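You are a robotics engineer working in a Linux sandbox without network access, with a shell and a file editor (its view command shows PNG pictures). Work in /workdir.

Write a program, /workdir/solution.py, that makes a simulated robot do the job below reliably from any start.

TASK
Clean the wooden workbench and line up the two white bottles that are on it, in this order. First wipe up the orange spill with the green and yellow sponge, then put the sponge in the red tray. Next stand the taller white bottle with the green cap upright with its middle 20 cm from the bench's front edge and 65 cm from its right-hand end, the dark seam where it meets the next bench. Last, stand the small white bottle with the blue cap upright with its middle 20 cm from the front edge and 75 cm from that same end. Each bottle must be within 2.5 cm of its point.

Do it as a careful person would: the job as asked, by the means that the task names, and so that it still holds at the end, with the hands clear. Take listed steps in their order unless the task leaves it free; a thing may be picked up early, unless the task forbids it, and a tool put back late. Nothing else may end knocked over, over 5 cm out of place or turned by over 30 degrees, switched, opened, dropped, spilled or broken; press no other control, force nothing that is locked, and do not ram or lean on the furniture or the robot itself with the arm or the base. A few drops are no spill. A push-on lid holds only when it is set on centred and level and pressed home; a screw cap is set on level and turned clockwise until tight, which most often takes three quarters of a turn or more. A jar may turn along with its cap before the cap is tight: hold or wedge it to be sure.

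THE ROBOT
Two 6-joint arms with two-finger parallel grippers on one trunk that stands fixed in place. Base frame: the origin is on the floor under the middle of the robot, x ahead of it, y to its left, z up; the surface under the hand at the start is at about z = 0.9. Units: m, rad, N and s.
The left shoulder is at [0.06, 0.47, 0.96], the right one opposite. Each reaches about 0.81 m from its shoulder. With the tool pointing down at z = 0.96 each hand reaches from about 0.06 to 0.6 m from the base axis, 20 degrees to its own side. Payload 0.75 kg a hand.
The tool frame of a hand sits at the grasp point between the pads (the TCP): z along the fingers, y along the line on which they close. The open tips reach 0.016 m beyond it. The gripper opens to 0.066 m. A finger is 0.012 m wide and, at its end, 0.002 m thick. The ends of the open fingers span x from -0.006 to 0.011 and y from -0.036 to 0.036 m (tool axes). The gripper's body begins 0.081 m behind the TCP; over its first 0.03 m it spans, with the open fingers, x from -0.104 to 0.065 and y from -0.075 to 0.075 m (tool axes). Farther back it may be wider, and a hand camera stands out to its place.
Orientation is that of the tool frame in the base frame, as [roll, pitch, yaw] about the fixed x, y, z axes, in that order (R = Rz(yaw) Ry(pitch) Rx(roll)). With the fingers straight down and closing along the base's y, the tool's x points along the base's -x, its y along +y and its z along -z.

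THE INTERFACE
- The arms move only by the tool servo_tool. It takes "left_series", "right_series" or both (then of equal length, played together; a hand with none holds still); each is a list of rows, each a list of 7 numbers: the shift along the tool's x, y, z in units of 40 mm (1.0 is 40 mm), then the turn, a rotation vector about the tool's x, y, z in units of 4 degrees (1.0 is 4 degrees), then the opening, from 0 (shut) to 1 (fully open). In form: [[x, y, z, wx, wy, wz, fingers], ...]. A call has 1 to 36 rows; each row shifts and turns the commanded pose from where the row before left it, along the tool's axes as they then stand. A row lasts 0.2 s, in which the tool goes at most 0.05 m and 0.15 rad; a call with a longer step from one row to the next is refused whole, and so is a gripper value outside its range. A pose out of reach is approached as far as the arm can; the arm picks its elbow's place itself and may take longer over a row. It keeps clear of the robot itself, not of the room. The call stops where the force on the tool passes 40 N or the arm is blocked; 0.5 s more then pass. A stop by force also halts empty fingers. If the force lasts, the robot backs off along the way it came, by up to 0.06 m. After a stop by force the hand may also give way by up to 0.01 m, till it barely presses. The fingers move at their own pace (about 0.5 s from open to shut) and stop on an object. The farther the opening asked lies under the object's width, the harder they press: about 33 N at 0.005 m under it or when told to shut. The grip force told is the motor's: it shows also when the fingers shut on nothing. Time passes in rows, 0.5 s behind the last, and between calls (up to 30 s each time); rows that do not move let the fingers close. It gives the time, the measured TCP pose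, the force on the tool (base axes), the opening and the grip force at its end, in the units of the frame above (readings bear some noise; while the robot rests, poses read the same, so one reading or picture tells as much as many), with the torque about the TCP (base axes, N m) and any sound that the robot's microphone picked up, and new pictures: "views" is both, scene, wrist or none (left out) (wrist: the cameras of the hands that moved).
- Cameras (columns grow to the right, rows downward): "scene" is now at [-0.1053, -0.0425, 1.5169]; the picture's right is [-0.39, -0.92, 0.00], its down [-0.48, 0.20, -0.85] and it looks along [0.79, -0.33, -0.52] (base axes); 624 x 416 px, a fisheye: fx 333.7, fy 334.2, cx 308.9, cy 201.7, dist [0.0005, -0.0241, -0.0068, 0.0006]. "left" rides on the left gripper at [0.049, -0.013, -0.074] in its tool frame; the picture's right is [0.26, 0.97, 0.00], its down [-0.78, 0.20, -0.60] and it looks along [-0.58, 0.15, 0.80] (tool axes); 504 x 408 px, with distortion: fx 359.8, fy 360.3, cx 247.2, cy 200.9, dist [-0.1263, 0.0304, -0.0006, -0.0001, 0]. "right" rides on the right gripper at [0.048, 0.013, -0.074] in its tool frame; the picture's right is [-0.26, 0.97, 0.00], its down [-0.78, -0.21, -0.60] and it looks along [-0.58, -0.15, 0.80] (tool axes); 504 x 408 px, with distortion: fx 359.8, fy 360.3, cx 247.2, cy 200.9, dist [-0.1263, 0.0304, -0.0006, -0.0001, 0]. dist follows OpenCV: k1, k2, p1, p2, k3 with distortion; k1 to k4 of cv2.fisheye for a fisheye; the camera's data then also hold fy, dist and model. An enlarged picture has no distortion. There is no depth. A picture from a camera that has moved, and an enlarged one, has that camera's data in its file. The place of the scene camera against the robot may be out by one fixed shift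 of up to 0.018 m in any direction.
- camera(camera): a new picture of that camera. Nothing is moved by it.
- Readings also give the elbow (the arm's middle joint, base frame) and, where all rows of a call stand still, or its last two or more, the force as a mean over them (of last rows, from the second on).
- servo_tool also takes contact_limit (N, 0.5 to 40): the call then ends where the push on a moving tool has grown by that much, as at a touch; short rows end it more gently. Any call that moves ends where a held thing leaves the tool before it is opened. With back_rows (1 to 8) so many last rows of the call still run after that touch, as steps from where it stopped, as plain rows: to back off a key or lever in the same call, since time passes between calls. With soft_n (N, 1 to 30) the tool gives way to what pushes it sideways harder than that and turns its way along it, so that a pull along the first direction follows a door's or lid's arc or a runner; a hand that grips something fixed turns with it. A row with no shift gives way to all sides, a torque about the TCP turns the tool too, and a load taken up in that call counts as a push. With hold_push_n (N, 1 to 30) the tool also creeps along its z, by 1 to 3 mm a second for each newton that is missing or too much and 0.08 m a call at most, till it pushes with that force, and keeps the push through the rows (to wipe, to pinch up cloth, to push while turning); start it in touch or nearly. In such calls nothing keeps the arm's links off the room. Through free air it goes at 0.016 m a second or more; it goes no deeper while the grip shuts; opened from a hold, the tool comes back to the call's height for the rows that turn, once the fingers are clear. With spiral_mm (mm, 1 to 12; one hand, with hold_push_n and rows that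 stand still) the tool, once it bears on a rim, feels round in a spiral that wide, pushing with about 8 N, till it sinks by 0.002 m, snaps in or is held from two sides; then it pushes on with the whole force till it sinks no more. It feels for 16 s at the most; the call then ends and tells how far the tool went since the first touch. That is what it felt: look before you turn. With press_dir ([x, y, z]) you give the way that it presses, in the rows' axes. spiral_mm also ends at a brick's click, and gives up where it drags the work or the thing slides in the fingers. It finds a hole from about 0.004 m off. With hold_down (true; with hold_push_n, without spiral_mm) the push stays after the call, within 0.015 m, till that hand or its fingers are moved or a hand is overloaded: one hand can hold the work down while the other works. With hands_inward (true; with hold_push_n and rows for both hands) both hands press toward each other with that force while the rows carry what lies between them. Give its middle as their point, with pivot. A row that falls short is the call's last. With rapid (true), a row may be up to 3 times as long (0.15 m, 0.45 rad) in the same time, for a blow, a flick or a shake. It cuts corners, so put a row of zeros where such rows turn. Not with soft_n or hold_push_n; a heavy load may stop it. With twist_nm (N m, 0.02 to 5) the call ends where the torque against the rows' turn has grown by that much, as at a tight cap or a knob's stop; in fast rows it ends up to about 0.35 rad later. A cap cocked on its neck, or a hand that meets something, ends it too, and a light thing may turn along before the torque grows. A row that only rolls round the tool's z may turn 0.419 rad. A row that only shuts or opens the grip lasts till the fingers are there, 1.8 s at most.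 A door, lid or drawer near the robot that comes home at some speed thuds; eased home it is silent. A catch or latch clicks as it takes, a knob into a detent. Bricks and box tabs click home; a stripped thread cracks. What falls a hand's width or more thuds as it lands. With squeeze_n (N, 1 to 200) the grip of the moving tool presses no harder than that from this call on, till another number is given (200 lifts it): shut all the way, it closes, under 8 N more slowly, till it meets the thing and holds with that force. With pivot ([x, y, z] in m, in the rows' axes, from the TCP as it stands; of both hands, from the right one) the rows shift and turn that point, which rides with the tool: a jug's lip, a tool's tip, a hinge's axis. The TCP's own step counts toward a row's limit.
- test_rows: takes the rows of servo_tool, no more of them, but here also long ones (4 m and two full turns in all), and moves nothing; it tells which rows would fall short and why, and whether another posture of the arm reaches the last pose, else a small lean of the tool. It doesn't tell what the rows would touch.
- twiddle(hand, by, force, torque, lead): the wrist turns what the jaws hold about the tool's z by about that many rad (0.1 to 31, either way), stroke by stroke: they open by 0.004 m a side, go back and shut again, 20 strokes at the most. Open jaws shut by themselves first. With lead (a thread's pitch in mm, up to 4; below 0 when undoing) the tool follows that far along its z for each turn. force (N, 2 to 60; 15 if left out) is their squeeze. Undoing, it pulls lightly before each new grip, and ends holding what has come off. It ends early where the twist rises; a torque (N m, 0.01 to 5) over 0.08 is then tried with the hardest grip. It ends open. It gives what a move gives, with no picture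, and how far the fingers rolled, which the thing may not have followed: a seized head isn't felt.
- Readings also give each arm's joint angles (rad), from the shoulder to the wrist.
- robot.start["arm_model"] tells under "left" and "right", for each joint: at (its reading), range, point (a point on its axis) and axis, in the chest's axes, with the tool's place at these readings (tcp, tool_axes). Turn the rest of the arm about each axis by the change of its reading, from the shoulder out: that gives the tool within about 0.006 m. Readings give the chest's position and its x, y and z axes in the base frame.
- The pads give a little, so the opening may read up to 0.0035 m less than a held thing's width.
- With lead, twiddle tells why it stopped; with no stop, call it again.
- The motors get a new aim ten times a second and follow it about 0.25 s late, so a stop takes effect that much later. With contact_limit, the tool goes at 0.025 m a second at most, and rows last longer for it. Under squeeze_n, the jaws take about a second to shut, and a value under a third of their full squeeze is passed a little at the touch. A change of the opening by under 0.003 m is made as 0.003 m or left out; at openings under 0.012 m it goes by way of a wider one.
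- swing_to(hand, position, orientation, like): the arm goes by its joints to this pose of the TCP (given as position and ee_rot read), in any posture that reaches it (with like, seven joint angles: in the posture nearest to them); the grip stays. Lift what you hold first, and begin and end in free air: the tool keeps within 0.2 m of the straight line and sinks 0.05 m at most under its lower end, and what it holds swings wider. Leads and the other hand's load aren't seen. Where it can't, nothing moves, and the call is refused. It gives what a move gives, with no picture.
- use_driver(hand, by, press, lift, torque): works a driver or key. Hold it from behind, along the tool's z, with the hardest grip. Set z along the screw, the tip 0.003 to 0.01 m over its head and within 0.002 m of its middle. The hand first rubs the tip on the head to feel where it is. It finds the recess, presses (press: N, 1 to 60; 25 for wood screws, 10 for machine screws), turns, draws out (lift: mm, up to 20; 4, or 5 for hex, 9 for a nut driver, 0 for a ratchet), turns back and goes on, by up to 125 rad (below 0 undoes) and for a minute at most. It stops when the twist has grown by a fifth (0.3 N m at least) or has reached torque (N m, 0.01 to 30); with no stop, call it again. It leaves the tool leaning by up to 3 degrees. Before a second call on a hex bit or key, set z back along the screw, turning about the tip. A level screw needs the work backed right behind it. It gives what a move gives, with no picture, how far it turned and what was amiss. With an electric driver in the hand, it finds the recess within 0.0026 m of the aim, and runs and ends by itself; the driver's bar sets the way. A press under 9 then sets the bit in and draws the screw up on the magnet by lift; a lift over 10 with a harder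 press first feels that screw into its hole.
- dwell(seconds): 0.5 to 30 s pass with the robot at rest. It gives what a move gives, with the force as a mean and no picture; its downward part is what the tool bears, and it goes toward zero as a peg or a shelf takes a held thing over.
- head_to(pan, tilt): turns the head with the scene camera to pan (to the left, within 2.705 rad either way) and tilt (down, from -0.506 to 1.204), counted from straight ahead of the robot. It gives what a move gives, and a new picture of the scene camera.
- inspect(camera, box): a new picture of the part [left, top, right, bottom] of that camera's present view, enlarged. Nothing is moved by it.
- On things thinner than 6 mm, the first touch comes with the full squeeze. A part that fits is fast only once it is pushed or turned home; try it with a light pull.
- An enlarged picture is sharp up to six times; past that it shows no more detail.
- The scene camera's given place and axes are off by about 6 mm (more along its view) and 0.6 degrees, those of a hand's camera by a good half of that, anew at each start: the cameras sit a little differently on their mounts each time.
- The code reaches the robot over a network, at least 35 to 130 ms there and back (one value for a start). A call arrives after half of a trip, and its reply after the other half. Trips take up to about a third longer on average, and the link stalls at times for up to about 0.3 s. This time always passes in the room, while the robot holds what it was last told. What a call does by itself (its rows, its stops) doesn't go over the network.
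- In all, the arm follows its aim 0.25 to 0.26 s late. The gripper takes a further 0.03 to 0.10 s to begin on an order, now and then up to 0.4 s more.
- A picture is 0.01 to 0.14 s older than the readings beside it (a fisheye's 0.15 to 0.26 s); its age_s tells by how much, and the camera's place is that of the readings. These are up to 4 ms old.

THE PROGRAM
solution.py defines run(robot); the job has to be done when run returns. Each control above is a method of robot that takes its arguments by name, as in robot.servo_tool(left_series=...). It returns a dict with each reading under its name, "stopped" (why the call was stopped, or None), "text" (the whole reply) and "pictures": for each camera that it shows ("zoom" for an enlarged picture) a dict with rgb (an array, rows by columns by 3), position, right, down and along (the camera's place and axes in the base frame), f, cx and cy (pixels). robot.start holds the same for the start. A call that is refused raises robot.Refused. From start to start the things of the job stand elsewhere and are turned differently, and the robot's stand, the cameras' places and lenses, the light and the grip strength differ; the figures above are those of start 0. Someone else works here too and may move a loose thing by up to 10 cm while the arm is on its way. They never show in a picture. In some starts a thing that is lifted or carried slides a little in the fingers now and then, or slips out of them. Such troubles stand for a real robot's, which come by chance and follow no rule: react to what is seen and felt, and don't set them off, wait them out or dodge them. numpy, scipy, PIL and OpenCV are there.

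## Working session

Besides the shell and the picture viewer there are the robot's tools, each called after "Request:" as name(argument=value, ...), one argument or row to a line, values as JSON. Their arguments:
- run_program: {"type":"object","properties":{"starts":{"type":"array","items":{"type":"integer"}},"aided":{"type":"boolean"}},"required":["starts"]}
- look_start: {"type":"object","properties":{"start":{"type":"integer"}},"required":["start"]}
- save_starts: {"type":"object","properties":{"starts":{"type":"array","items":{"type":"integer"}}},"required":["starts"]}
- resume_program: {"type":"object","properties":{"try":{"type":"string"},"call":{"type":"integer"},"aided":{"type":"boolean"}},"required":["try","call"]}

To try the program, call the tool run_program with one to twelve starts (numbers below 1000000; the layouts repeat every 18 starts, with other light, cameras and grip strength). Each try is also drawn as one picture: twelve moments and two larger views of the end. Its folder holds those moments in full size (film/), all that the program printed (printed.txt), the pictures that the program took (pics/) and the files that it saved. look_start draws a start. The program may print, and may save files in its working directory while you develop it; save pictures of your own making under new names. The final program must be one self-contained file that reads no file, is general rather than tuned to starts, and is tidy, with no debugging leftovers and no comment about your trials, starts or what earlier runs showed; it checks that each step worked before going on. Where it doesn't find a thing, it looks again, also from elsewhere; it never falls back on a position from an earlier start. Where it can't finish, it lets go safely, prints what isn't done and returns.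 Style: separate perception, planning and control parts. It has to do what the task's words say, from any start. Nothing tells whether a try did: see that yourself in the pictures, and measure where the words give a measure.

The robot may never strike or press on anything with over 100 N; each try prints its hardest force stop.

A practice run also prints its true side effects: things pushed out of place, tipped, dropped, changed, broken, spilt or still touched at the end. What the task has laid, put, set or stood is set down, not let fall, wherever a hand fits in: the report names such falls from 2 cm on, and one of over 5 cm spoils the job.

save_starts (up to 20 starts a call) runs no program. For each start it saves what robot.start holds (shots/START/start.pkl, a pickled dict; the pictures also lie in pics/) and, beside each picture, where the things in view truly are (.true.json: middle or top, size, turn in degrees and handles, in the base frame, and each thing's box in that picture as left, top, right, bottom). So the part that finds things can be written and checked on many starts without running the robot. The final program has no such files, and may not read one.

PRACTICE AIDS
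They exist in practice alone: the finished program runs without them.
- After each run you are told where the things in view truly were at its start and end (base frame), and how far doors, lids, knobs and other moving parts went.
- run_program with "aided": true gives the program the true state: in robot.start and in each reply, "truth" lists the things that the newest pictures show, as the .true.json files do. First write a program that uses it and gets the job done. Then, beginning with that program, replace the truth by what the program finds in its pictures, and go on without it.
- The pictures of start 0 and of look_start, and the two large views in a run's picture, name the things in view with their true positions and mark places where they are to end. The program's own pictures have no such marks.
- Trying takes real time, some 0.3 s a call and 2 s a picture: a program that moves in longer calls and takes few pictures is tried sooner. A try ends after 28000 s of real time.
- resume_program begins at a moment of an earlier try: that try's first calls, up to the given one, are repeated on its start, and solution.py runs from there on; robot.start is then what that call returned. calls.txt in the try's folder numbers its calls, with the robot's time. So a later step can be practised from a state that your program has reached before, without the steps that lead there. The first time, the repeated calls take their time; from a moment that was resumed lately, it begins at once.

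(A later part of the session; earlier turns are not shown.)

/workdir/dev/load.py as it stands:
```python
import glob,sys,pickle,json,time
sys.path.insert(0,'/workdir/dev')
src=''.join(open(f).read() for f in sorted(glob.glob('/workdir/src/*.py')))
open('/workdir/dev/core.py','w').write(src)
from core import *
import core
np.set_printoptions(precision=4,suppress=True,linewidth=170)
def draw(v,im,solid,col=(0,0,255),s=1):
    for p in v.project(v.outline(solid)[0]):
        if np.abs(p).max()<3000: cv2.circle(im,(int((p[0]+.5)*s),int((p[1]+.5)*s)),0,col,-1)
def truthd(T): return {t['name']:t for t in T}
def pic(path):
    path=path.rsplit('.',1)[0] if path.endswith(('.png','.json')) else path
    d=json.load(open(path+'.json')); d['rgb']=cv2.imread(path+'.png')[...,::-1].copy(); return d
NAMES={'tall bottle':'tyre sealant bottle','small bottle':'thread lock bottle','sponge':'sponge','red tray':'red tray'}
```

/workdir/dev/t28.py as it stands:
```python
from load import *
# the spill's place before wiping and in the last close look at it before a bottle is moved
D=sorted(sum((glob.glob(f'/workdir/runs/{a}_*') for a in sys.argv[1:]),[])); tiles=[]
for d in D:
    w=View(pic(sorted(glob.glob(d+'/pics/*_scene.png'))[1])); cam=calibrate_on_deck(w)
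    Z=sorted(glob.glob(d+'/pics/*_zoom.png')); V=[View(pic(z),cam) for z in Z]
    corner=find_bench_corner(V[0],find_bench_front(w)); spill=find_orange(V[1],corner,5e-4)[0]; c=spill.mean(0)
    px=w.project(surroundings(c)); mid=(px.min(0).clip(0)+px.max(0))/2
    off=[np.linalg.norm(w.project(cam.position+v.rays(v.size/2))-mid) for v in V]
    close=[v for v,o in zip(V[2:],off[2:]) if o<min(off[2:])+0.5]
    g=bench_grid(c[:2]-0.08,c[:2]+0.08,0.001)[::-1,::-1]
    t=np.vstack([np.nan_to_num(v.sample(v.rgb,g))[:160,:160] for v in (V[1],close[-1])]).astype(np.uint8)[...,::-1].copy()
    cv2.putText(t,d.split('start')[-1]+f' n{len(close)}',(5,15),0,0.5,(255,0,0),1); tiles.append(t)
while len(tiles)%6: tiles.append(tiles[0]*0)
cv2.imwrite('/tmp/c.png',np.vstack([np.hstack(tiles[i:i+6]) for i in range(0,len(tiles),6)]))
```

Request:
run_program(
  starts=[73,1009,70,75,1015,1019,1020,1021],
  aided=true,
)

```text
start 73: the program ran to its end; ended at 348 s after 231 calls; force stops 0; side effects: sponge tipped; sponge was laid on the spill, not wiped over it; picture: runs/041_start73/film.png
truly, at the start (base frame, m): sponge middle [0.261, 0.021, 0.916]; red tray middle [0.45, -0.18, 0.922], turned 90.0 degrees; tyre sealant bottle middle [0.428, 0.266, 0.965], turned -68.0 degrees; tyre bench top top [0.368, 0.12, 0.9], turned -90.0 degrees; thread lock bottle middle [0.323, 0.281, 0.945], turned -138.0 degrees; tube patch middle [0.3, -0.22, 0.901], turned 90.0 degrees; tube patch middle [0.32, -0.26, 0.901], turned 90.0 degrees; tube patch middle [0.3, -0.3, 0.901], turned 90.0 degrees; air hose middle [0.637, 0.144, 0.912]; rubber mallet middle [0.545, 0.42, 0.929], turned 90.0 degrees
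truly, at the end (base frame, m): sponge middle [0.275, 0.025, 0.933]; red tray middle [0.45, -0.18, 0.922], turned 90.0 degrees; tyre sealant bottle middle [0.428, 0.266, 0.965], turned -68.0 degrees; tyre bench top top [0.368, 0.12, 0.9], turned -90.0 degrees; thread lock bottle middle [0.323, 0.281, 0.945], turned -138.0 degrees; half-filled inner tube middle [0.4, -0.48, 0.915], turned 130.0 degrees; tube patch middle [0.3, -0.3, 0.901], turned 90.0 degrees; half-filled inner tube middle [0.36, -0.75, 0.915], turned 130.0 degrees; tube patch middle [0.32, -0.26, 0.901], turned 90.0 degrees; rubber mallet middle [0.545, 0.42, 0.929], turned 90.0 degrees; scooter wheel middle [0.37, 0.72, 0.925], turned -70.0 degrees; patch press power switch middle [0.581, -0.555, 0.924], turned to -0.0 degrees (shut 0.0, open 50.0); tube patch middle [0.3, -0.22, 0.901], turned 90.0 degrees; patch press start button middle [0.593, -0.5, 0.93], slid to -0.0 (shut 0.0, open 0.003)
truly, parts that move: patch press power switch turns from 0 (shut) to 50 (open) degrees: -0 at the start, -0 to -0 on the way, -0 at the end; patch press start button slides from 0 (shut) to 3 (open) mm: -0 at the start, -0 to -0 on the way, -0 at the end

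start 1009: the program ran to its end; ended at 452 s after 334 calls; force stops 0; side effects: none; picture: runs/041_start1009/film.png
truly, at the start (base frame, m): sponge middle [0.261, 0.021, 0.916]; red tray middle [0.45, -0.18, 0.922], turned 90.0 degrees; tyre sealant bottle middle [0.428, 0.266, 0.965], turned -68.0 degrees; tyre bench top top [0.368, 0.12, 0.9], turned -90.0 degrees; thread lock bottle middle [0.323, 0.281, 0.945], turned -138.0 degrees; tube patch middle [0.3, -0.22, 0.901], turned 90.0 degrees; tube patch middle [0.32, -0.26, 0.901], turned 90.0 degrees; tube patch middle [0.3, -0.3, 0.901], turned 90.0 degrees; air hose middle [0.637, 0.143, 0.912]
truly, at the end (base frame, m): sponge middle [0.247, 0.013, 0.916]; red tray middle [0.45, -0.18, 0.922], turned 90.0 degrees; tyre sealant bottle middle [0.428, 0.266, 0.965], turned -68.0 degrees; tyre bench top top [0.368, 0.12, 0.9], turned -90.0 degrees; thread lock bottle middle [0.323, 0.281, 0.945], turned -138.0 degrees; half-filled inner tube middle [0.4, -0.48, 0.915], turned 130.0 degrees; tube patch middle [0.3, -0.3, 0.901], turned 90.0 degrees; half-filled inner tube middle [0.36, -0.75, 0.915], turned 130.0 degrees; tube patch middle [0.32, -0.26, 0.901], turned 90.0 degrees; rubber mallet middle [0.545, 0.42, 0.929], turned 90.0 degrees; scooter wheel middle [0.37, 0.72, 0.925], turned -70.0 degrees; patch press power switch middle [0.58, -0.555, 0.924], turned to -0.0 degrees (shut 0.0, open 50.0); tube patch middle [0.3, -0.22, 0.901], turned 90.0 degrees; patch press start button middle [0.593, -0.5, 0.93], slid to -0.0 (shut 0.0, open 0.003)
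truly, parts that move: patch press power switch turns from 0 (shut) to 50 (open) degrees: -0 at the start, -0 to -0 on the way, -0 at the end; patch press start button slides from 0 (shut) to 3 (open) mm: -0 at the start, -0 to -0 on the way, -0 at the end

start 70: the program ran to its end; ended at 395 s after 304 calls; force stops 0; side effects: none; picture: runs/041_start70/film.png
truly, at the start (base frame, m): sponge middle [0.329, -0.211, 0.916]; red tray middle [0.476, -0.302, 0.922], turned 91.0 degrees; tyre sealant bottle middle [0.447, 0.028, 0.965], turned -124.0 degrees; tyre bench top top [0.368, -0.03, 0.9], turned -90.0 degrees; thread lock bottle middle [0.377, 0.068, 0.945], turned -97.0 degrees; tube patch middle [0.3, -0.37, 0.901], turned 90.0 degrees; tube patch middle [0.32, -0.41, 0.901], turned 90.0 degrees; tube patch middle [0.3, -0.45, 0.901], turned 90.0 degrees; air hose middle [0.637, -0.006, 0.912]; half-filled inner tube middle [0.4, -0.63, 0.915], turned 130.0 degrees
truly, at the end (base frame, m): sponge middle [0.332, -0.213, 0.916]; red tray middle [0.476, -0.302, 0.922], turned 91.0 degrees; tyre sealant bottle middle [0.447, 0.028, 0.965], turned -124.0 degrees; tyre bench top top [0.368, -0.03, 0.9], turned -90.0 degrees; thread lock bottle middle [0.377, 0.068, 0.945], turned -97.0 degrees; tube patch middle [0.3, -0.45, 0.901], turned 90.0 degrees; scooter wheel middle [0.37, 0.57, 0.925], turned -70.0 degrees; tube patch middle [0.32, -0.41, 0.901], turned 90.0 degrees; half-filled inner tube middle [0.4, -0.63, 0.915], turned 130.0 degrees; tube patch middle [0.3, -0.37, 0.901], turned 90.0 degrees; rubber mallet middle [0.545, 0.27, 0.929], turned 90.0 degrees; patch press start button middle [0.593, -0.65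, 0.93], slid to -0.0 (shut 0.0, open 0.003); patch press power switch middle [0.581, -0.705, 0.924], turned to -0.0 degrees (shut 0.0, open 50.0)
truly, parts that move: patch press start button slides from 0 (shut) to 3 (open) mm: -0 at the start, -0 to -0 on the way, -0 at the end; patch press power switch turns from 0 (shut) to 50 (open) degrees: -0 at the start, -0 to -0 on the way, -0 at the end; tyre inflator vent button slides from 0 (shut) to 3 (open) mm: -0 at the start, -0 to -0 on the way, -0 at the end

start 75: the program ran to its end; ended at 392 s after 304 calls; force stops 0; side effects: none; picture: runs/041_start75/film.png
truly, at the start (base frame, m): sponge middle [0.272, -0.16, 0.916]; red tray middle [0.446, -0.335, 0.922], turned -94.0 degrees; tyre sealant bottle middle [0.433, 0.192, 0.965], turned 91.0 degrees; tyre bench top top [0.368, 0.02, 0.9], turned -90.0 degrees; thread lock bottle middle [0.365, 0.185, 0.945], turned 148.0 degrees; tube patch middle [0.3, -0.32, 0.901], turned 90.0 degrees; tube patch middle [0.32, -0.36, 0.901], turned 90.0 degrees; tube patch middle [0.3, -0.4, 0.901], turned 90.0 degrees; air hose middle [0.637, 0.044, 0.912]; rubber mallet middle [0.545, 0.32, 0.929], turned 90.0 degrees
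truly, at the end (base frame, m): sponge middle [0.281, -0.167, 0.916]; red tray middle [0.446, -0.335, 0.922], turned -94.0 degrees; tyre sealant bottle middle [0.433, 0.192, 0.965], turned 91.0 degrees; tyre bench top top [0.368, 0.02, 0.9], turned -90.0 degrees; thread lock bottle middle [0.365, 0.185, 0.945], turned 148.0 degrees; half-filled inner tube middle [0.4, -0.58, 0.915], turned 130.0 degrees; tube patch middle [0.3, -0.4, 0.901], turned 90.0 degrees; scooter wheel middle [0.37, 0.62, 0.925], turned -70.0 degrees; tube patch middle [0.32, -0.36, 0.901], turned 90.0 degrees; tube patch middle [0.3, -0.32, 0.901], turned 90.0 degrees; rubber mallet middle [0.545, 0.32, 0.929], turned 90.0 degrees; patch press start button middle [0.593, -0.6, 0.93], slid to -0.0 (shut 0.0, open 0.003); patch press power switch middle [0.581, -0.655, 0.924], turned to -0.0 degrees (shut 0.0, open 50.0); half-filled inner tube middle [0.36, -0.85, 0.915], turned 130.0 degrees
truly, parts that move: patch press start button slides from 0 (shut) to 3 (open) mm: -0 at the start, -0 to -0 on the way, -0 at the end; patch press power switch turns from 0 (shut) to 50 (open) degrees: -0 at the start, -0 to -0 on the way, -0 at the end

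start 1015: the program ran to its end; ended at 452 s after 296 calls; force stops 0; side effects: none; picture: runs/041_start1015/film.png
truly, at the start (base frame, m): sponge middle [0.3, -0.16, 0.916]; red tray middle [0.454, -0.326, 0.922], turned -70.0 degrees; tyre sealant bottle middle [0.426, 0.099, 0.965], turned 60.0 degrees; tyre bench top top [0.368, 0.02, 0.9], turned -90.0 degrees; thread lock bottle middle [0.304, 0.106, 0.945], turned -68.0 degrees; tube patch middle [0.3, -0.32, 0.901], turned 90.0 degrees; tube patch middle [0.32, -0.36, 0.901], turned 90.0 degrees; tube patch middle [0.3, -0.4, 0.901], turned 90.0 degrees; air hose middle [0.637, 0.043, 0.912]; air chuck middle [0.71, -0.085, 0.957], turned -90.0 degrees
truly, at the end (base frame, m): sponge middle [0.306, -0.163, 0.916]; red tray middle [0.454, -0.326, 0.922], turned -70.0 degrees; tyre sealant bottle middle [0.426, 0.099, 0.965], turned 60.0 degrees; tyre bench top top [0.368, 0.02, 0.9], turned -90.0 degrees; thread lock bottle middle [0.304, 0.106, 0.945], turned -68.0 degrees; half-filled inner tube middle [0.4, -0.58, 0.915], turned 130.0 degrees; tube patch middle [0.3, -0.4, 0.901], turned 90.0 degrees; scooter wheel middle [0.37, 0.62, 0.925], turned -70.0 degrees; tube patch middle [0.32, -0.36, 0.901], turned 90.0 degrees; tube patch middle [0.3, -0.32, 0.901], turned 90.0 degrees; rubber mallet middle [0.545, 0.32, 0.929], turned 90.0 degrees; patch press start button middle [0.593, -0.6, 0.93], slid to -0.0 (shut 0.0, open 0.003); patch press power switch middle [0.58, -0.655, 0.924], turned to -0.0 degrees (shut 0.0, open 50.0); half-filled inner tube middle [0.36, -0.85, 0.915], turned 130.0 degrees
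truly, parts that move: patch press start button slides from 0 (shut) to 3 (open) mm: -0 at the start, -0 to -0 on the way, -0 at the end; patch press power switch turns from 0 (shut) to 50 (open) degrees: -0 at the start, -0 to -0 on the way, -0 at the end

start 1019: the program ran to its end; ended at 356 s after 299 calls; force stops 0; side effects: none; picture: runs/041_start1019/film.png
truly, at the start (base frame, m): sponge middle [0.282, -0.176, 0.916]; red tray middle [0.456, -0.243, 0.922], turned -107.0 degrees; tyre sealant bottle middle [0.422, 0.122, 0.965], turned -136.0 degrees; tyre bench top top [0.368, 0.02, 0.9], turned -90.0 degrees; thread lock bottle middle [0.321, 0.107, 0.945], turned 114.0 degrees; tube patch middle [0.3, -0.32, 0.901], turned 90.0 degrees; tube patch middle [0.32, -0.36, 0.901], turned 90.0 degrees; tube patch middle [0.3, -0.4, 0.901], turned 90.0 degrees; air hose middle [0.637, 0.043, 0.912]; air chuck middle [0.71, -0.085, 0.957], turned -90.0 degrees
truly, at the end (base frame, m): sponge middle [0.295, -0.171, 0.916]; red tray middle [0.456, -0.243, 0.922], turned -107.0 degrees; tyre sealant bottle middle [0.422, 0.122, 0.965], turned -136.0 degrees; tyre bench top top [0.368, 0.02, 0.9], turned -90.0 degrees; thread lock bottle middle [0.321, 0.107, 0.945], turned 114.0 degrees; half-filled inner tube middle [0.4, -0.58, 0.915], turned 130.0 degrees; tube patch middle [0.3, -0.4, 0.901], turned 90.0 degrees; scooter wheel middle [0.37, 0.62, 0.925], turned -70.0 degrees; tube patch middle [0.32, -0.36, 0.901], turned 90.0 degrees; tube patch middle [0.3, -0.32, 0.901], turned 90.0 degrees; rubber mallet middle [0.545, 0.32, 0.929], turned 90.0 degrees; patch press start button middle [0.593, -0.6, 0.93],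 slid to -0.0 (shut 0.0, open 0.003); patch press power switch middle [0.58, -0.655, 0.924], turned to -0.0 degrees (shut 0.0, open 50.0); half-filled inner tube middle [0.36, -0.85, 0.915], turned 130.0 degrees
truly, parts that move: patch press start button slides from 0 (shut) to 3 (open) mm: -0 at the start, -0 to -0 on the way, -0 at the end; patch press power switch turns from 0 (shut) to 50 (open) degrees: -0 at the start, -0 to -0 on the way, -0 at the end

start 1020: the program ran to its end; ended at 376 s after 298 calls; force stops 0; side effects: sponge was laid on the spill, not wiped over it; picture: runs/041_start1020/film.png
truly, at the start (base frame, m): sponge middle [0.26, -0.168, 0.916]; red tray middle [0.438, -0.292, 0.922], turned 86.0 degrees; tyre sealant bottle middle [0.445, 0.058, 0.965], turned -90.0 degrees; tyre bench top top [0.368, -0.03, 0.9], turned -90.0 degrees; thread lock bottle middle [0.309, 0.077, 0.945], turned 145.0 degrees; tube patch middle [0.3, -0.37, 0.901], turned 90.0 degrees; tube patch middle [0.32, -0.41, 0.901], turned 90.0 degrees; tube patch middle [0.3, -0.45, 0.901], turned 90.0 degrees; air hose middle [0.637, -0.007, 0.912]; rubber mallet middle [0.545, 0.27, 0.929], turned 90.0 degrees
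truly, at the end (base frame, m): sponge middle [0.259, -0.18, 0.916]; red tray middle [0.438, -0.292, 0.922], turned 86.0 degrees; tyre sealant bottle middle [0.445, 0.058, 0.965], turned -90.0 degrees; tyre bench top top [0.368, -0.03, 0.9], turned -90.0 degrees; thread lock bottle middle [0.309, 0.077, 0.945], turned 145.0 degrees; tube patch middle [0.3, -0.45, 0.901], turned 90.0 degrees; tube patch middle [0.32, -0.41, 0.901], turned 90.0 degrees; scooter wheel middle [0.37, 0.57, 0.925], turned -70.0 degrees; half-filled inner tube middle [0.4, -0.63, 0.915], turned 130.0 degrees; tube patch middle [0.3, -0.37, 0.901], turned 90.0 degrees; rubber mallet middle [0.545, 0.27, 0.929], turned 90.0 degrees; patch press start button middle [0.593, -0.65, 0.93], slid to -0.0 (shut 0.0, open 0.003); patch press power switch middle [0.58, -0.705, 0.924], turned to -0.0 degrees (shut 0.0, open 50.0)
truly, parts that move: patch press start button slides from 0 (shut) to 3 (open) mm: -0 at the start, -0 to -0 on the way, -0 at the end; patch press power switch turns from 0 (shut) to 50 (open) degrees: -0 at the start, -0 to -0 on the way, -0 at the end

start 1021: the program ran to its end; ended at 370 s after 300 calls; force stops 0; side effects: sponge tipped; picture: runs/041_start1021/film.png
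truly, at the start (base frame, m): sponge middle [0.268, -0.129, 0.916]; red tray middle [0.459, -0.304, 0.922], turned -109.0 degrees; tyre sealant bottle middle [0.438, 0.204, 0.965], turned 57.0 degrees; tyre bench top top [0.368, 0.02, 0.9], turned -90.0 degrees; thread lock bottle middle [0.292, 0.17, 0.945], turned 67.0 degrees; tube patch middle [0.3, -0.32, 0.901], turned 90.0 degrees; tube patch middle [0.32, -0.36, 0.901], turned 90.0 degrees; tube patch middle [0.3, -0.4, 0.901], turned 90.0 degrees; air hose middle [0.637, 0.043, 0.912]; half-filled inner tube middle [0.4, -0.58, 0.915], turned 130.0 degrees; air chuck middle [0.71, -0.085, 0.957], turned -90.0 degrees
truly, at the end (base frame, m): sponge middle [0.276, -0.135, 0.933]; red tray middle [0.459, -0.304, 0.922], turned -109.0 degrees; tyre sealant bottle middle [0.438, 0.204, 0.965], turned 57.0 degrees; tyre bench top top [0.368, 0.02, 0.9], turned -90.0 degrees; thread lock bottle middle [0.292, 0.17, 0.945], turned 67.0 degrees; half-filled inner tube middle [0.4, -0.58, 0.915], turned 130.0 degrees; tube patch middle [0.3, -0.4, 0.901], turned 90.0 degrees; scooter wheel middle [0.37, 0.62, 0.925], turned -70.0 degrees; tube patch middle [0.32, -0.36, 0.901], turned 90.0 degrees; tube patch middle [0.3, -0.32, 0.901], turned 90.0 degrees; rubber mallet middle [0.545, 0.32, 0.929], turned 90.0 degrees; patch press start button middle [0.593, -0.6, 0.93], slid to -0.0 (shut 0.0, open 0.003); patch press power switch middle [0.58, -0.655, 0.924], turned to -0.0 degrees (shut 0.0, open 50.0); half-filled inner tube middle [0.36, -0.85, 0.915], turned 130.0 degrees
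truly, parts that move: patch press start button slides from 0 (shut) to 3 (open) mm: -0 at the start, -0 to -0 on the way, -0 at the end; patch press power switch turns from 0 (shut) to 50 (open) degrees: -0 at the start, -0 to -0 on the way, -0 at the end
```

```bash
cd /workdir; for d in runs/041_*; do echo -n "${d##*start}: "; grep -E "^RESULT|^##" $d/log.txt | grep -v "does not lie flat" | awk '/^RESULT/{ if($3=="ok" && $7=="[0.0," && $8=="0.0]" && $12=="0.932") printf "%s ok; ",$2; else printf "<%s>; ",$0; next}{printf "%s; ",substr($0,1,80)}'; echo; done
```

```text
1009: 0.0 ok; <RESULT 0.0 REFUSED lead -1 dents [0.046, 0.0] roll 0.12 top 0.94 call 72>; 0.004 ok; <RESULT 0.0 REFUSED lead 1 dents [0.0, 0.019] roll 0.24 top 0.946 call 151>; <RESULT 0.0 REFUSED lead -1 dents [0.061, 0.0] roll 0.1 top 0.938 call 191>; <RESULT 0.004 REFUSED lead 1 dents [0.0, 0.052] roll 0.11 top 0.95 call 233>; <RESULT 0.0 REFUSED lead -1 dents [0.078, 0.0] roll 0.13 top 0.94 call 275>; <RESULT 0.0 REFUSED lead -1 dents [0.05, 0.0] roll 0.07 top 0.937 call 318>; 
1015: 0.004 ok; 0.0 ok; 0.0 ok; 0.0 ok; 0.0 ok; 0.0 ok; 0.0 ok; 0.004 ok; 
1019: 0.004 ok; 0.0 ok; 0.0 ok; 0.0 ok; 0.0 ok; 0.0 ok; 0.0 ok; 0.004 ok; 
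1020: 0.004 ok; 0.0 ok; 0.0 ok; 0.0 ok; 0.0 ok; 0.0 ok; 0.0 ok; 0.004 ok; 
1021: 0.0 ok; 0.0 ok; 0.004 ok; 0.0 ok; 0.0 ok; <RESULT 0.004 REFUSED lead 1 dents None roll None top 0.966 call 216>; 
70: 0.0 ok; 0.0 ok; 0.004 ok; 0.0 ok; 0.0 ok; 0.004 ok; 0.0 ok; 0.0 ok; 
73: <RESULT 0.0 REFUSED lead 1 dents None roll None top 0.967 call 33>; 
75: 0.0 ok; 0.004 ok; 0.0 ok; 0.0 ok; 0.004 ok; 0.0 ok; 0.0 ok; 0.0 ok; 
```

```bash
cd /workdir && ls && ls dev && cmp solution.py dev/solution_037.py; diff -r src dev/src_037; wc -l dev/solution_037.py
```

```text
__pycache__
dev
pics
runs
shots
solution.py
src
start0
build.sh
common.py
core.py
depth_test.py
e1.py
e2.py
ev.py
exp.py
exp10.py
exp2.py
exp3.py
exp4.py
exp5.py
exp6.py
exp7.py
exp8.py
exp9.py
exp_data.py
fitdeck.py
id1.py
id2.py
id3.py
idlib.py
load.py
logwrap.py
m0.png
m1.png
m2.png
model.py
mont.py
only_pick.py
p.sh
seg.sh
solution_037.py
src_010
src_027
src_032
src_035
src_037
sub.py
sv.py
t1.py
t10.py
t11.py
t2.py
t20.py
t21.py
t22.py
t23.py
t24.py
t25.py
t26.py
t27.py
t28.py
t3.py
t4.py
t5.py
t6.py
t7.py
t8.py
t9.py
tr.py
trouble1.py
trouble2.py
v.png
view.py
solution.py dev/solution_037.py differ: byte 36122, line 775
diff -r src/c_planning.py dev/src_037/c_planning.py
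13,14c13,14
< STRADDLE = ((0.015, -0.012, 0.4), (0.015, 0.011, 0.4), (0.008, 0.012, 0.4), (0.001, 0.012, 0.4),
<             (-0.003, 0.013, 0.32), (-0.006, 0.013, 0.22), (-0.009, 0.014, 0.11), (-0.012, 0.016, 0.0))
---
> STRADDLE = ((0.015, -0.012, 0.4), (0.015, 0.006, 0.4), (0.008, 0.007, 0.4), (0.001, 0.007, 0.4),
>             (-0.003, 0.008, 0.32), (-0.006, 0.008, 0.22), (-0.009, 0.009, 0.11), (-0.012, 0.011, 0.0))
1781 dev/solution_037.py
```

```bash
cd /workdir && cp dev/solution_037.py solution.py && cp dev/src_037/*.py src/ && cmp solution.py dev/solution_037.py && diff -r src dev/src_037; python3 dev/t28.py 038; cd dev && python3 t27.py 038; ls -la /tmp/a.png /tmp/c.png; cat build.sh; wc -l ../src/*.py
```

```text
-rw-r--r-- 1 agent agent 1620818 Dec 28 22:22 /tmp/a.png
-rw-r--r-- 1 agent agent  355033 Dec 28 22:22 /tmp/c.png
#!/bin/bash
cd /workdir; cat src/*.py $@ > solution.py; python3 -m py_compile solution.py
  217 ../src/a_geometry.py
  545 ../src/b_perception.py
  405 ../src/c_planning.py
  203 ../src/d_control.py
  411 ../src/e_job.py
 1781 total
```

View /tmp/c.png

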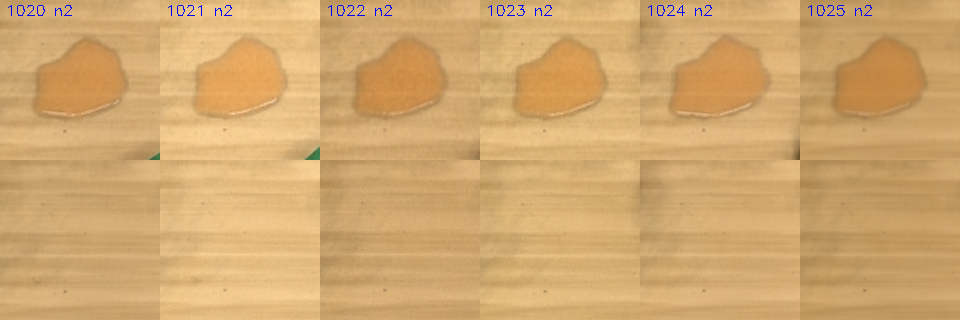

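View /tmp/a.png

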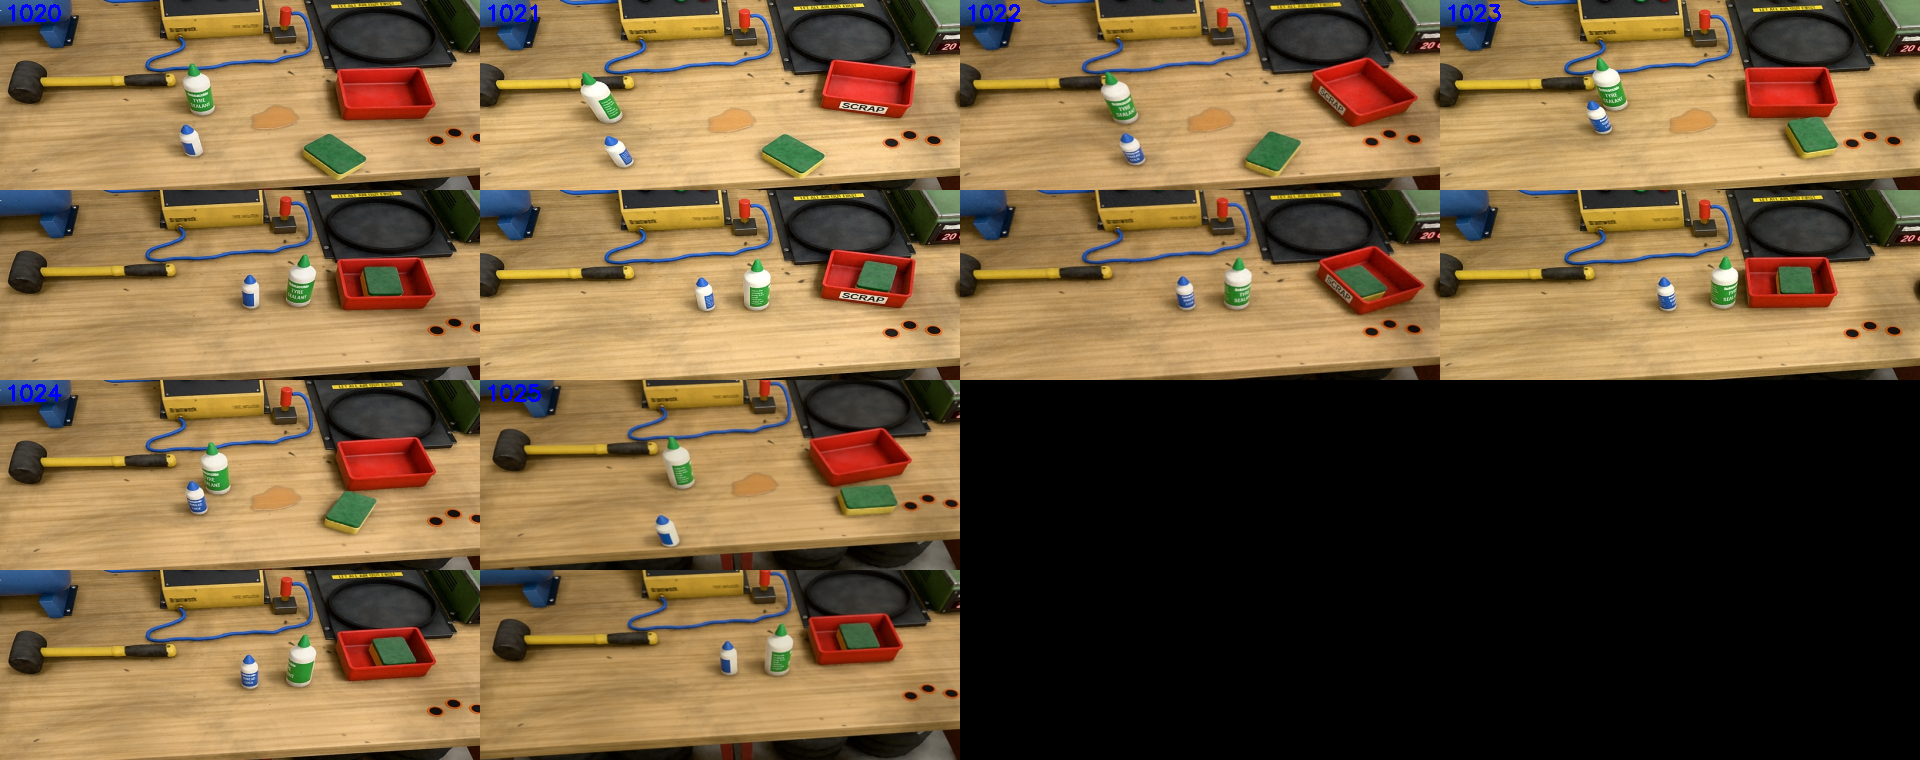

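```bash
cd /workdir && cat src/a_geometry.py src/d_control.py
```

```text
"""Wipe up the spill, put the sponge in the red tray and line up the two white bottles.

The file has five parts: geometry, perception, planning, control and the job itself.
Lengths are in metres, angles in radians, and poses in the robot's base frame.
"""
from contextlib import suppress
from dataclasses import dataclass, replace
from functools import cached_property, partial
from itertools import chain, product

import cv2
import numpy as np
from scipy import ndimage
from scipy.optimize import least_squares
from scipy.spatial import cKDTree
from scipy.spatial.transform import Rotation

BENCH_Z = 0.9
UP = np.array([0.0, 0.0, 1.0])


class Setback(Exception):
    """A step did not work out; it may be tried again after a new look."""


class Stuck(Setback):
    """A hand was stopped again and again on its way."""


# ======================================================================================
# Geometry: poses and the shapes of the things
# ======================================================================================

def unit(vectors):
    return vectors / np.maximum(np.linalg.norm(vectors, axis=-1, keepdims=True), 1e-9)


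def turn(rotation_vector):
    return Rotation.from_rotvec(rotation_vector).as_matrix()


def heading_of(vector):
    return np.arctan2(vector[1], vector[0])


def level_direction(heading):
    return np.array([np.cos(heading), np.sin(heading), 0.0])


def wrapped(angle):
    return (angle + np.pi) % (2 * np.pi) - np.pi


@dataclass(frozen=True, eq=False)
class Pose:
    position: np.ndarray
    axes: np.ndarray

    @staticmethod
    def level(position, heading=0.0):
        return Pose(np.asarray(position, float), turn(heading * UP))

    @staticmethod
    def motion(rotation_vector, shift, pivot):
        """The motion that turns about the pivot and then shifts."""
        axes = turn(rotation_vector)
        return Pose(pivot - axes @ pivot + shift, axes)

    def __matmul__(self, other):
        return Pose(self.apply(other.position), self.axes @ other.axes)

    def apply(self, points):
        return np.asarray(points, float) @ self.axes.T + self.position

    def inverse(self):
        return Pose(-self.axes.T @ self.position, self.axes.T)

    def shifted(self, shift):
        return Pose(self.position + shift, self.axes)

    def rotation_to(self, other):
        return Rotation.from_matrix(other.axes @ self.axes.T).as_rotvec()

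    def distance_to(self, other):
        return np.linalg.norm(other.position - self.position)

    def is_near(self, other, distance, angle):
        return self.distance_to(other) < distance and np.linalg.norm(self.rotation_to(other)) < angle

    def steps_through(self, waypoints, length, angle):
        """Poses on the way from this one through the waypoints, none further apart than given."""
        poses = []
        for start, end in zip([self] + waypoints, waypoints):
            shift, rotation = end.position - start.position, start.rotation_to(end)
            count = int(np.ceil(max(np.linalg.norm(shift) / length, np.linalg.norm(rotation) / angle, 1) - 1e-6))
            poses += [Pose(start.position + shift * t, turn(rotation * t) @ start.axes)
                      for t in np.arange(1, count + 1) / count]
        return poses

    @property
    def lean(self):
        """The angle between the pose's z axis and the vertical."""
        return np.arccos(np.clip(self.axes[2, 2], -1, 1))


IDENTITY = Pose.level((0, 0, 0))


def lathe(profile, count=32):
    """Rings of points about the z axis, one for each (radius, height)."""
    angles = np.linspace(0, 2 * np.pi, count, endpoint=False)
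    return np.array([(r * np.cos(a), r * np.sin(a), z) for r, z in profile for a in angles])


def slab(length, width, corner, heights):
    """Rounded rectangles of points, one at each height."""
    points = []
    for quarter, (sx, sy) in enumerate(((1, 1), (-1, 1), (-1, -1), (1, -1))):
        for a in (quarter + np.linspace(0, 1, 5)) * np.pi / 2:
            x = sx * (length / 2 - corner) + corner * np.cos(a)
            y = sy * (width / 2 - corner) + corner * np.sin(a)
            points += [(x, y, z) for z in heights]
    return np.array(points)


def box_skin(low, high, spacing, walls_only=False):
    """Points all over the faces of a box."""
    ticks = [np.linspace(a, b, int(np.ceil((b - a) / spacing)) + 1) for a, b in zip(low, high)]
    points = np.stack(np.meshgrid(*ticks), -1).reshape(-1, 3)
    outermost = np.isclose(points, low) | np.isclose(points, high)
    return points[outermost[:, :2 if walls_only else 3].any(axis=1)]


@dataclass(frozen=True, eq=False)
class Bottle:
    """A white bottle with a coloured cap. Its frame is at the foot, with z toward the cap."""
    name: str
    colour: str
    body: tuple
    cap: tuple
    grip_height: float

    @property
    def radius(self):
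        return max(r for r, _ in self.body)

    @property
    def height(self):
        return self.cap[-1][1]

    def radius_at(self, height):
        radii, heights = np.transpose(self.body + self.cap)
        return np.interp(height, heights, radii)

    @cached_property
    def skin(self):
        heights = np.linspace(0, self.height, int(self.height / 0.007))
        return lathe(zip(self.radius_at(heights), heights), 16)

    def parts(self, colours):
        """The convex parts, each with the mask of the colours that it can have."""
        own = colours.mask(self.colour)
        return [(lathe(self.cap), own), (lathe(self.body), own | colours.mask("white"))]


class Sponge:
    """The frame is at the middle, with x along the length and z toward the green face."""
    name = "sponge"
    size = np.array([0.095, 0.065, 0.032])
    skin = box_skin(-size / 2, size / 2, 0.008)
    green_layer = np.vstack([slab(0.095, 0.065, 0.008, (0.009, 0.015)), slab(0.093, 0.063, 0.007, (0.016,))])
    foam, whole = slab(0.095, 0.065, 0.008, (-0.015, 0.009)), slab(0.095, 0.065, 0.008, (-0.015, 0.015))

    def parts(self, colours):
        green = colours.mask("green")
        return [(self.green_layer, green), (self.whole, green | colours.mask("yellow"))]

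    @staticmethod
    def is_on_edge(pose):
        return abs(pose.axes[2, 1]) > abs(pose.axes[2, 2])

    def extent(self, pose):
        """Its length, breadth and height as it lies."""
        return self.size[[0, 2, 1]] if self.is_on_edge(pose) else self.size

    def laid(self, pose, point, heading):
        """Its pose when it lies on a point, with this heading and the same face down as now."""
        upward = pose.axes[2, 1:]
        roll = np.round(np.arctan2(*upward) / (np.pi / 2)) * np.pi / 2
        return Pose(point + self.extent(pose)[2] / 2 * UP, turn(heading * UP) @ turn((roll, 0, 0)))


class Tray:
    """The frame is under the middle, with x along the length."""
    name = "red tray"
    inside, height, floor = np.array([0.154, 0.124]), 0.045, 0.004
    skin = np.vstack([box_skin((-0.082, -0.067, 0), (0.082, 0.067, 0.045), 0.006, walls_only=True),
                      box_skin((-0.077, -0.062, 0), (0.077, 0.062, 0.045), 0.006, walls_only=True)])
    whole = np.vstack([slab(0.165, 0.135, 0.008, (0.041, 0.045)), slab(0.158, 0.128, 0.008, (0.0,))])

    def walls_facing(self, point):
        """The walls whose outer sides face the point."""
        return [self.skin[sign * self.skin[:, axis] > self.inside[axis] / 2 - 0.001]
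                for axis, sign in product((0, 1), (-1, 1)) if sign * point[axis] > self.inside[axis] / 2]

    def parts(self, colours):
        return [(self.whole, colours.mask("red"))]


SPONGE, TRAY = Sponge(), Tray()
TALL_BOTTLE = Bottle("tall bottle", "green",
                     ((0.022, 0), (0.024, 0.003), (0.024, 0.087), (0.022, 0.092), (0.009, 0.104)),
                     ((0.011, 0.106), (0.003, 0.13)), grip_height=0.066)
SMALL_BOTTLE = Bottle("small bottle", "blue",
                      ((0.0145, 0), (0.016, 0.002), (0.016, 0.059), (0.0145, 0.063), (0.009, 0.071)),
                      ((0.011, 0.073), (0.003, 0.09)), grip_height=0.04)
BOTTLES = (TALL_BOTTLE, SMALL_BOTTLE)


# ======================================================================================
# Control: the head and the arms
# ======================================================================================

SHIFT_UNIT, TURN_UNIT = 0.04, np.radians(4)
ROW_LENGTH, ROW_TURN = 0.048, 0.145
STEPS_PER_CALL, STEPS_PER_LEG = 16, 4


def turn_per_row(step):
    return min(4 * step + 0.02, 0.14)


class Head:
    """Takes pictures with the scene camera, whose pose is calibrated on the robot's deck."""

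    def __init__(self, robot):
        self.robot = robot
        self.wide = None
        self.mount = IDENTITY

    def aim(self, pan, tilt):
        """Turns the head; returns whether the camera could be calibrated there."""
        self.wide = View(self.robot.head_to(pan=pan, tilt=tilt)["pictures"]["scene"])
        given = self.wide.camera
        true = calibrate_on_deck(self.wide)
        if true:
            self.mount = given.inverse() @ true
        self.wide.camera = given @ self.mount
        return true is not None

    def zoom(self, points):
        """An enlarged view that takes in the points."""
        pixels = self.wide.project(points)
        low = np.clip(pixels.min(axis=0), 0, self.wide.size - 61)
        high = np.clip(pixels.max(axis=0), low + 60, self.wide.size - 1)
        reply = self.robot.inspect(camera="scene", box=[int(value) for value in (*low, *high)])
        return View(reply["pictures"]["zoom"], self.wide.camera)


class Arm:
    """Moves one hand. Its poses are the motors' readings, corrected by what its camera has seen."""

    def __init__(self, robot, side):
        self.robot, self.side = robot, side
        self.shape = ArmShape(robot.start, side)
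        self.reading = robot.start
        self.opening = 1.0
        self.lead = np.zeros(3)  # How far the orders are ahead of the three inner joints, within their slack.
        self.correction = IDENTITY
        self.camera_mount = None
        self.load = None
        self.astride = None  # The pose of the sponge while it lies between the open fingers.

    def _read(self, name):
        return self.reading[f"{self.side}_{name}"]

    @property
    def motor_pose(self):
        return Pose(np.array(self._read("position"), float),
                    Rotation.from_euler("xyz", self._read("ee_rot")).as_matrix())

    @property
    def pose(self):
        return self.motor_pose @ self.correction

    @property
    def gap(self):
        return self._read("finger_gap")

    @property
    def is_gripping(self):
        return self.gap > 0.012 and self._read("grip_force") > 2

    def _servo(self, rows, **options):
        """Plays rows; returns why they were stopped, or None."""
        series = [[float(value) for value in row] for row in rows]
        self.reading = self.robot.servo_tool(**{f"{self.side}_series": series}, **options)
        return self.reading["stopped"]

    def _play(self, poses, **options):
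        """Goes through poses of the motors in one call; returns why it was stopped, or None.

        A joint that reverses stands still till its order has crossed the slack, so that is added to the order.
        """
        poses = [self.motor_pose] + poses
        angles, orders = self.shape.joint_angles(poses), []
        for pose, change in zip(poses, np.diff(angles, axis=0, prepend=angles[:1])):
            slack = self.shape.slack(pose)
            self.lead = np.clip(self.lead + 8 * change, -slack, slack)
            orders.append(self.shape.turned(pose, self.lead))
        orders[1:] = orders[0].steps_through(orders[1:], ROW_LENGTH, ROW_TURN)
        changes = [before.inverse() @ after for before, after in zip(orders, orders[1:])]
        stopped = self._servo([[*change.position / SHIFT_UNIT, *IDENTITY.rotation_to(change) / TURN_UNIT, self.opening]
                               for change in changes], **options)
        # A stop takes the orders back to where the joints are.
        self.lead = np.zeros(3) if stopped else self.lead + angles[-1] - self.shape.joint_angles([self.motor_pose])[0]
        return stopped

    def _check_load(self):
        """Tightens the grip and makes sure that the load is still in it."""
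        if self.load:
            self.set_fingers(self.opening * FULL_GAP)
            if not self.is_gripping:
                name, self.load = self.load.thing.name, None
                raise Setback(f"the {name} slipped out of the hand")

    def follow(self, waypoints, step=0.03, **options):
        """Goes through the waypoints once."""
        ahead, hitches = [waypoint @ self.correction.inverse() for waypoint in waypoints], 0
        while ahead:
            poses = self.motor_pose.steps_through(ahead, step, turn_per_row(step))
            leg, ahead = poses[:STEPS_PER_CALL], poses[STEPS_PER_CALL:]
            stopped = self._play(leg, **options)
            if stopped or not self.is_gripping:
                self._check_load()
            if stopped:
                # A soft load that gives in the grip, or the joints' friction, can stop a call in free air.
                hitches, step = hitches + (1 if "held thing" in stopped else 2), 0.7 * step
                if hitches > 4:
                    raise Stuck(f"the {self.side} hand was {stopped}")
                ahead = poses[np.argmin([self.motor_pose.distance_to(pose) for pose in leg]):]

    def move(self, waypoints, step=0.03, tolerance=0.008):
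        """Goes through the waypoints in short legs, each of which makes up for what the soft joints fell short."""
        poses, end = self.pose.steps_through(waypoints, step, turn_per_row(step)), waypoints[-1]
        for first in range(0, len(poses), STEPS_PER_LEG):
            self.follow(poses[first:first + STEPS_PER_LEG], step)
        for _ in range(3):
            if not self.pose.is_near(end, tolerance, 0.05):
                self.follow([end], step)
        if self.pose.distance_to(end) > 0.02:
            raise Setback(f"the {self.side} hand did not get where it should")

    def rise(self, height):
        """Goes straight up. A hand that has been pressing down first has to take its push back."""
        top = self.pose.position[2] + height
        for _ in range(6):
            missing = top - self.pose.position[2]
            if missing < 0.006:
                return
            self.follow([self.pose.shifted(missing * UP)], 0.01)

    def lower(self, end, overrun):
        """Goes down a little at a time till the load's support holds the hand up, or by the overrun past the end.

        The joints are soft, so the hand's staying behind its orders shows a touch better than its force does.
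        """
        self.follow([end.shifted(0.008 * UP)], 0.008)
        stalls = 0
        for _ in range(10):
            before = self.pose.position[2] - end.position[2]
            self.follow([end.shifted((before - 0.006) * UP)], 0.003)
            height = self.pose.position[2] - end.position[2]
            stalls = stalls + 1 if before - height < 0.0025 else 0
            if height < -overrun or stalls >= (2 if height < 0.003 else 3):
                return

    def rub(self, strokes, force):
        self.follow(strokes, 0.015, hold_push_n=force, press_dir=list(-UP @ self.motor_pose.axes))

    def set_fingers(self, gap):
        self.opening = gap / FULL_GAP
        for _ in range(4):
            if not self._servo([[0] * 6 + [self.opening]] * 2):
                return

    def centred(self, pose):
        """The pose of a thing after the fingers have pushed it to midway between them."""
        return pose.shifted(-self.pose.inverse().apply(pose.position)[1] * self.pose.axes[:, 1])

    def grip(self, thing, pose, gap):
        self.set_fingers(gap)
        if not self.is_gripping:
            raise Setback(f"the fingers missed the {thing.name}")
        self.load, self.astride = Load(thing, self.pose.inverse() @ self.centred(pose)), None

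    def let_go(self):
        self.load = None
        if self.opening < 1:
            self.set_fingers(FULL_GAP)

    def view(self):
        """A picture from the hand's camera, placed by its calibrated mount."""
        view = View(self.robot.camera(camera=self.side)["pictures"][self.side])
        view.camera = self.motor_pose.inverse() @ view.camera
        if self.camera_mount is None and self.gap > FULL_GAP - 0.002:
            self.camera_mount = calibrate_on_fingers(view, self.gap)
        view.camera = self.pose @ (self.camera_mount or view.camera)
        return view

    def sight(self, thing, expected):
        return sight_from_hand(self.view(), thing, expected, self.pose, self.gap)

    def align_with(self, thing, pose, most_shift):
        """Corrects the hand's pose by where its camera sees a thing whose pose is known."""
        seen = self.sight(thing, pose)
        hand = seen and pose @ seen.inverse() @ self.pose
        if not hand or not hand.is_near(self.pose, most_shift, 0.25):
            raise Setback(f"the hand's camera does not see the {thing.name} where it was")
        self.correction = self.motor_pose.inverse() @ hand
```

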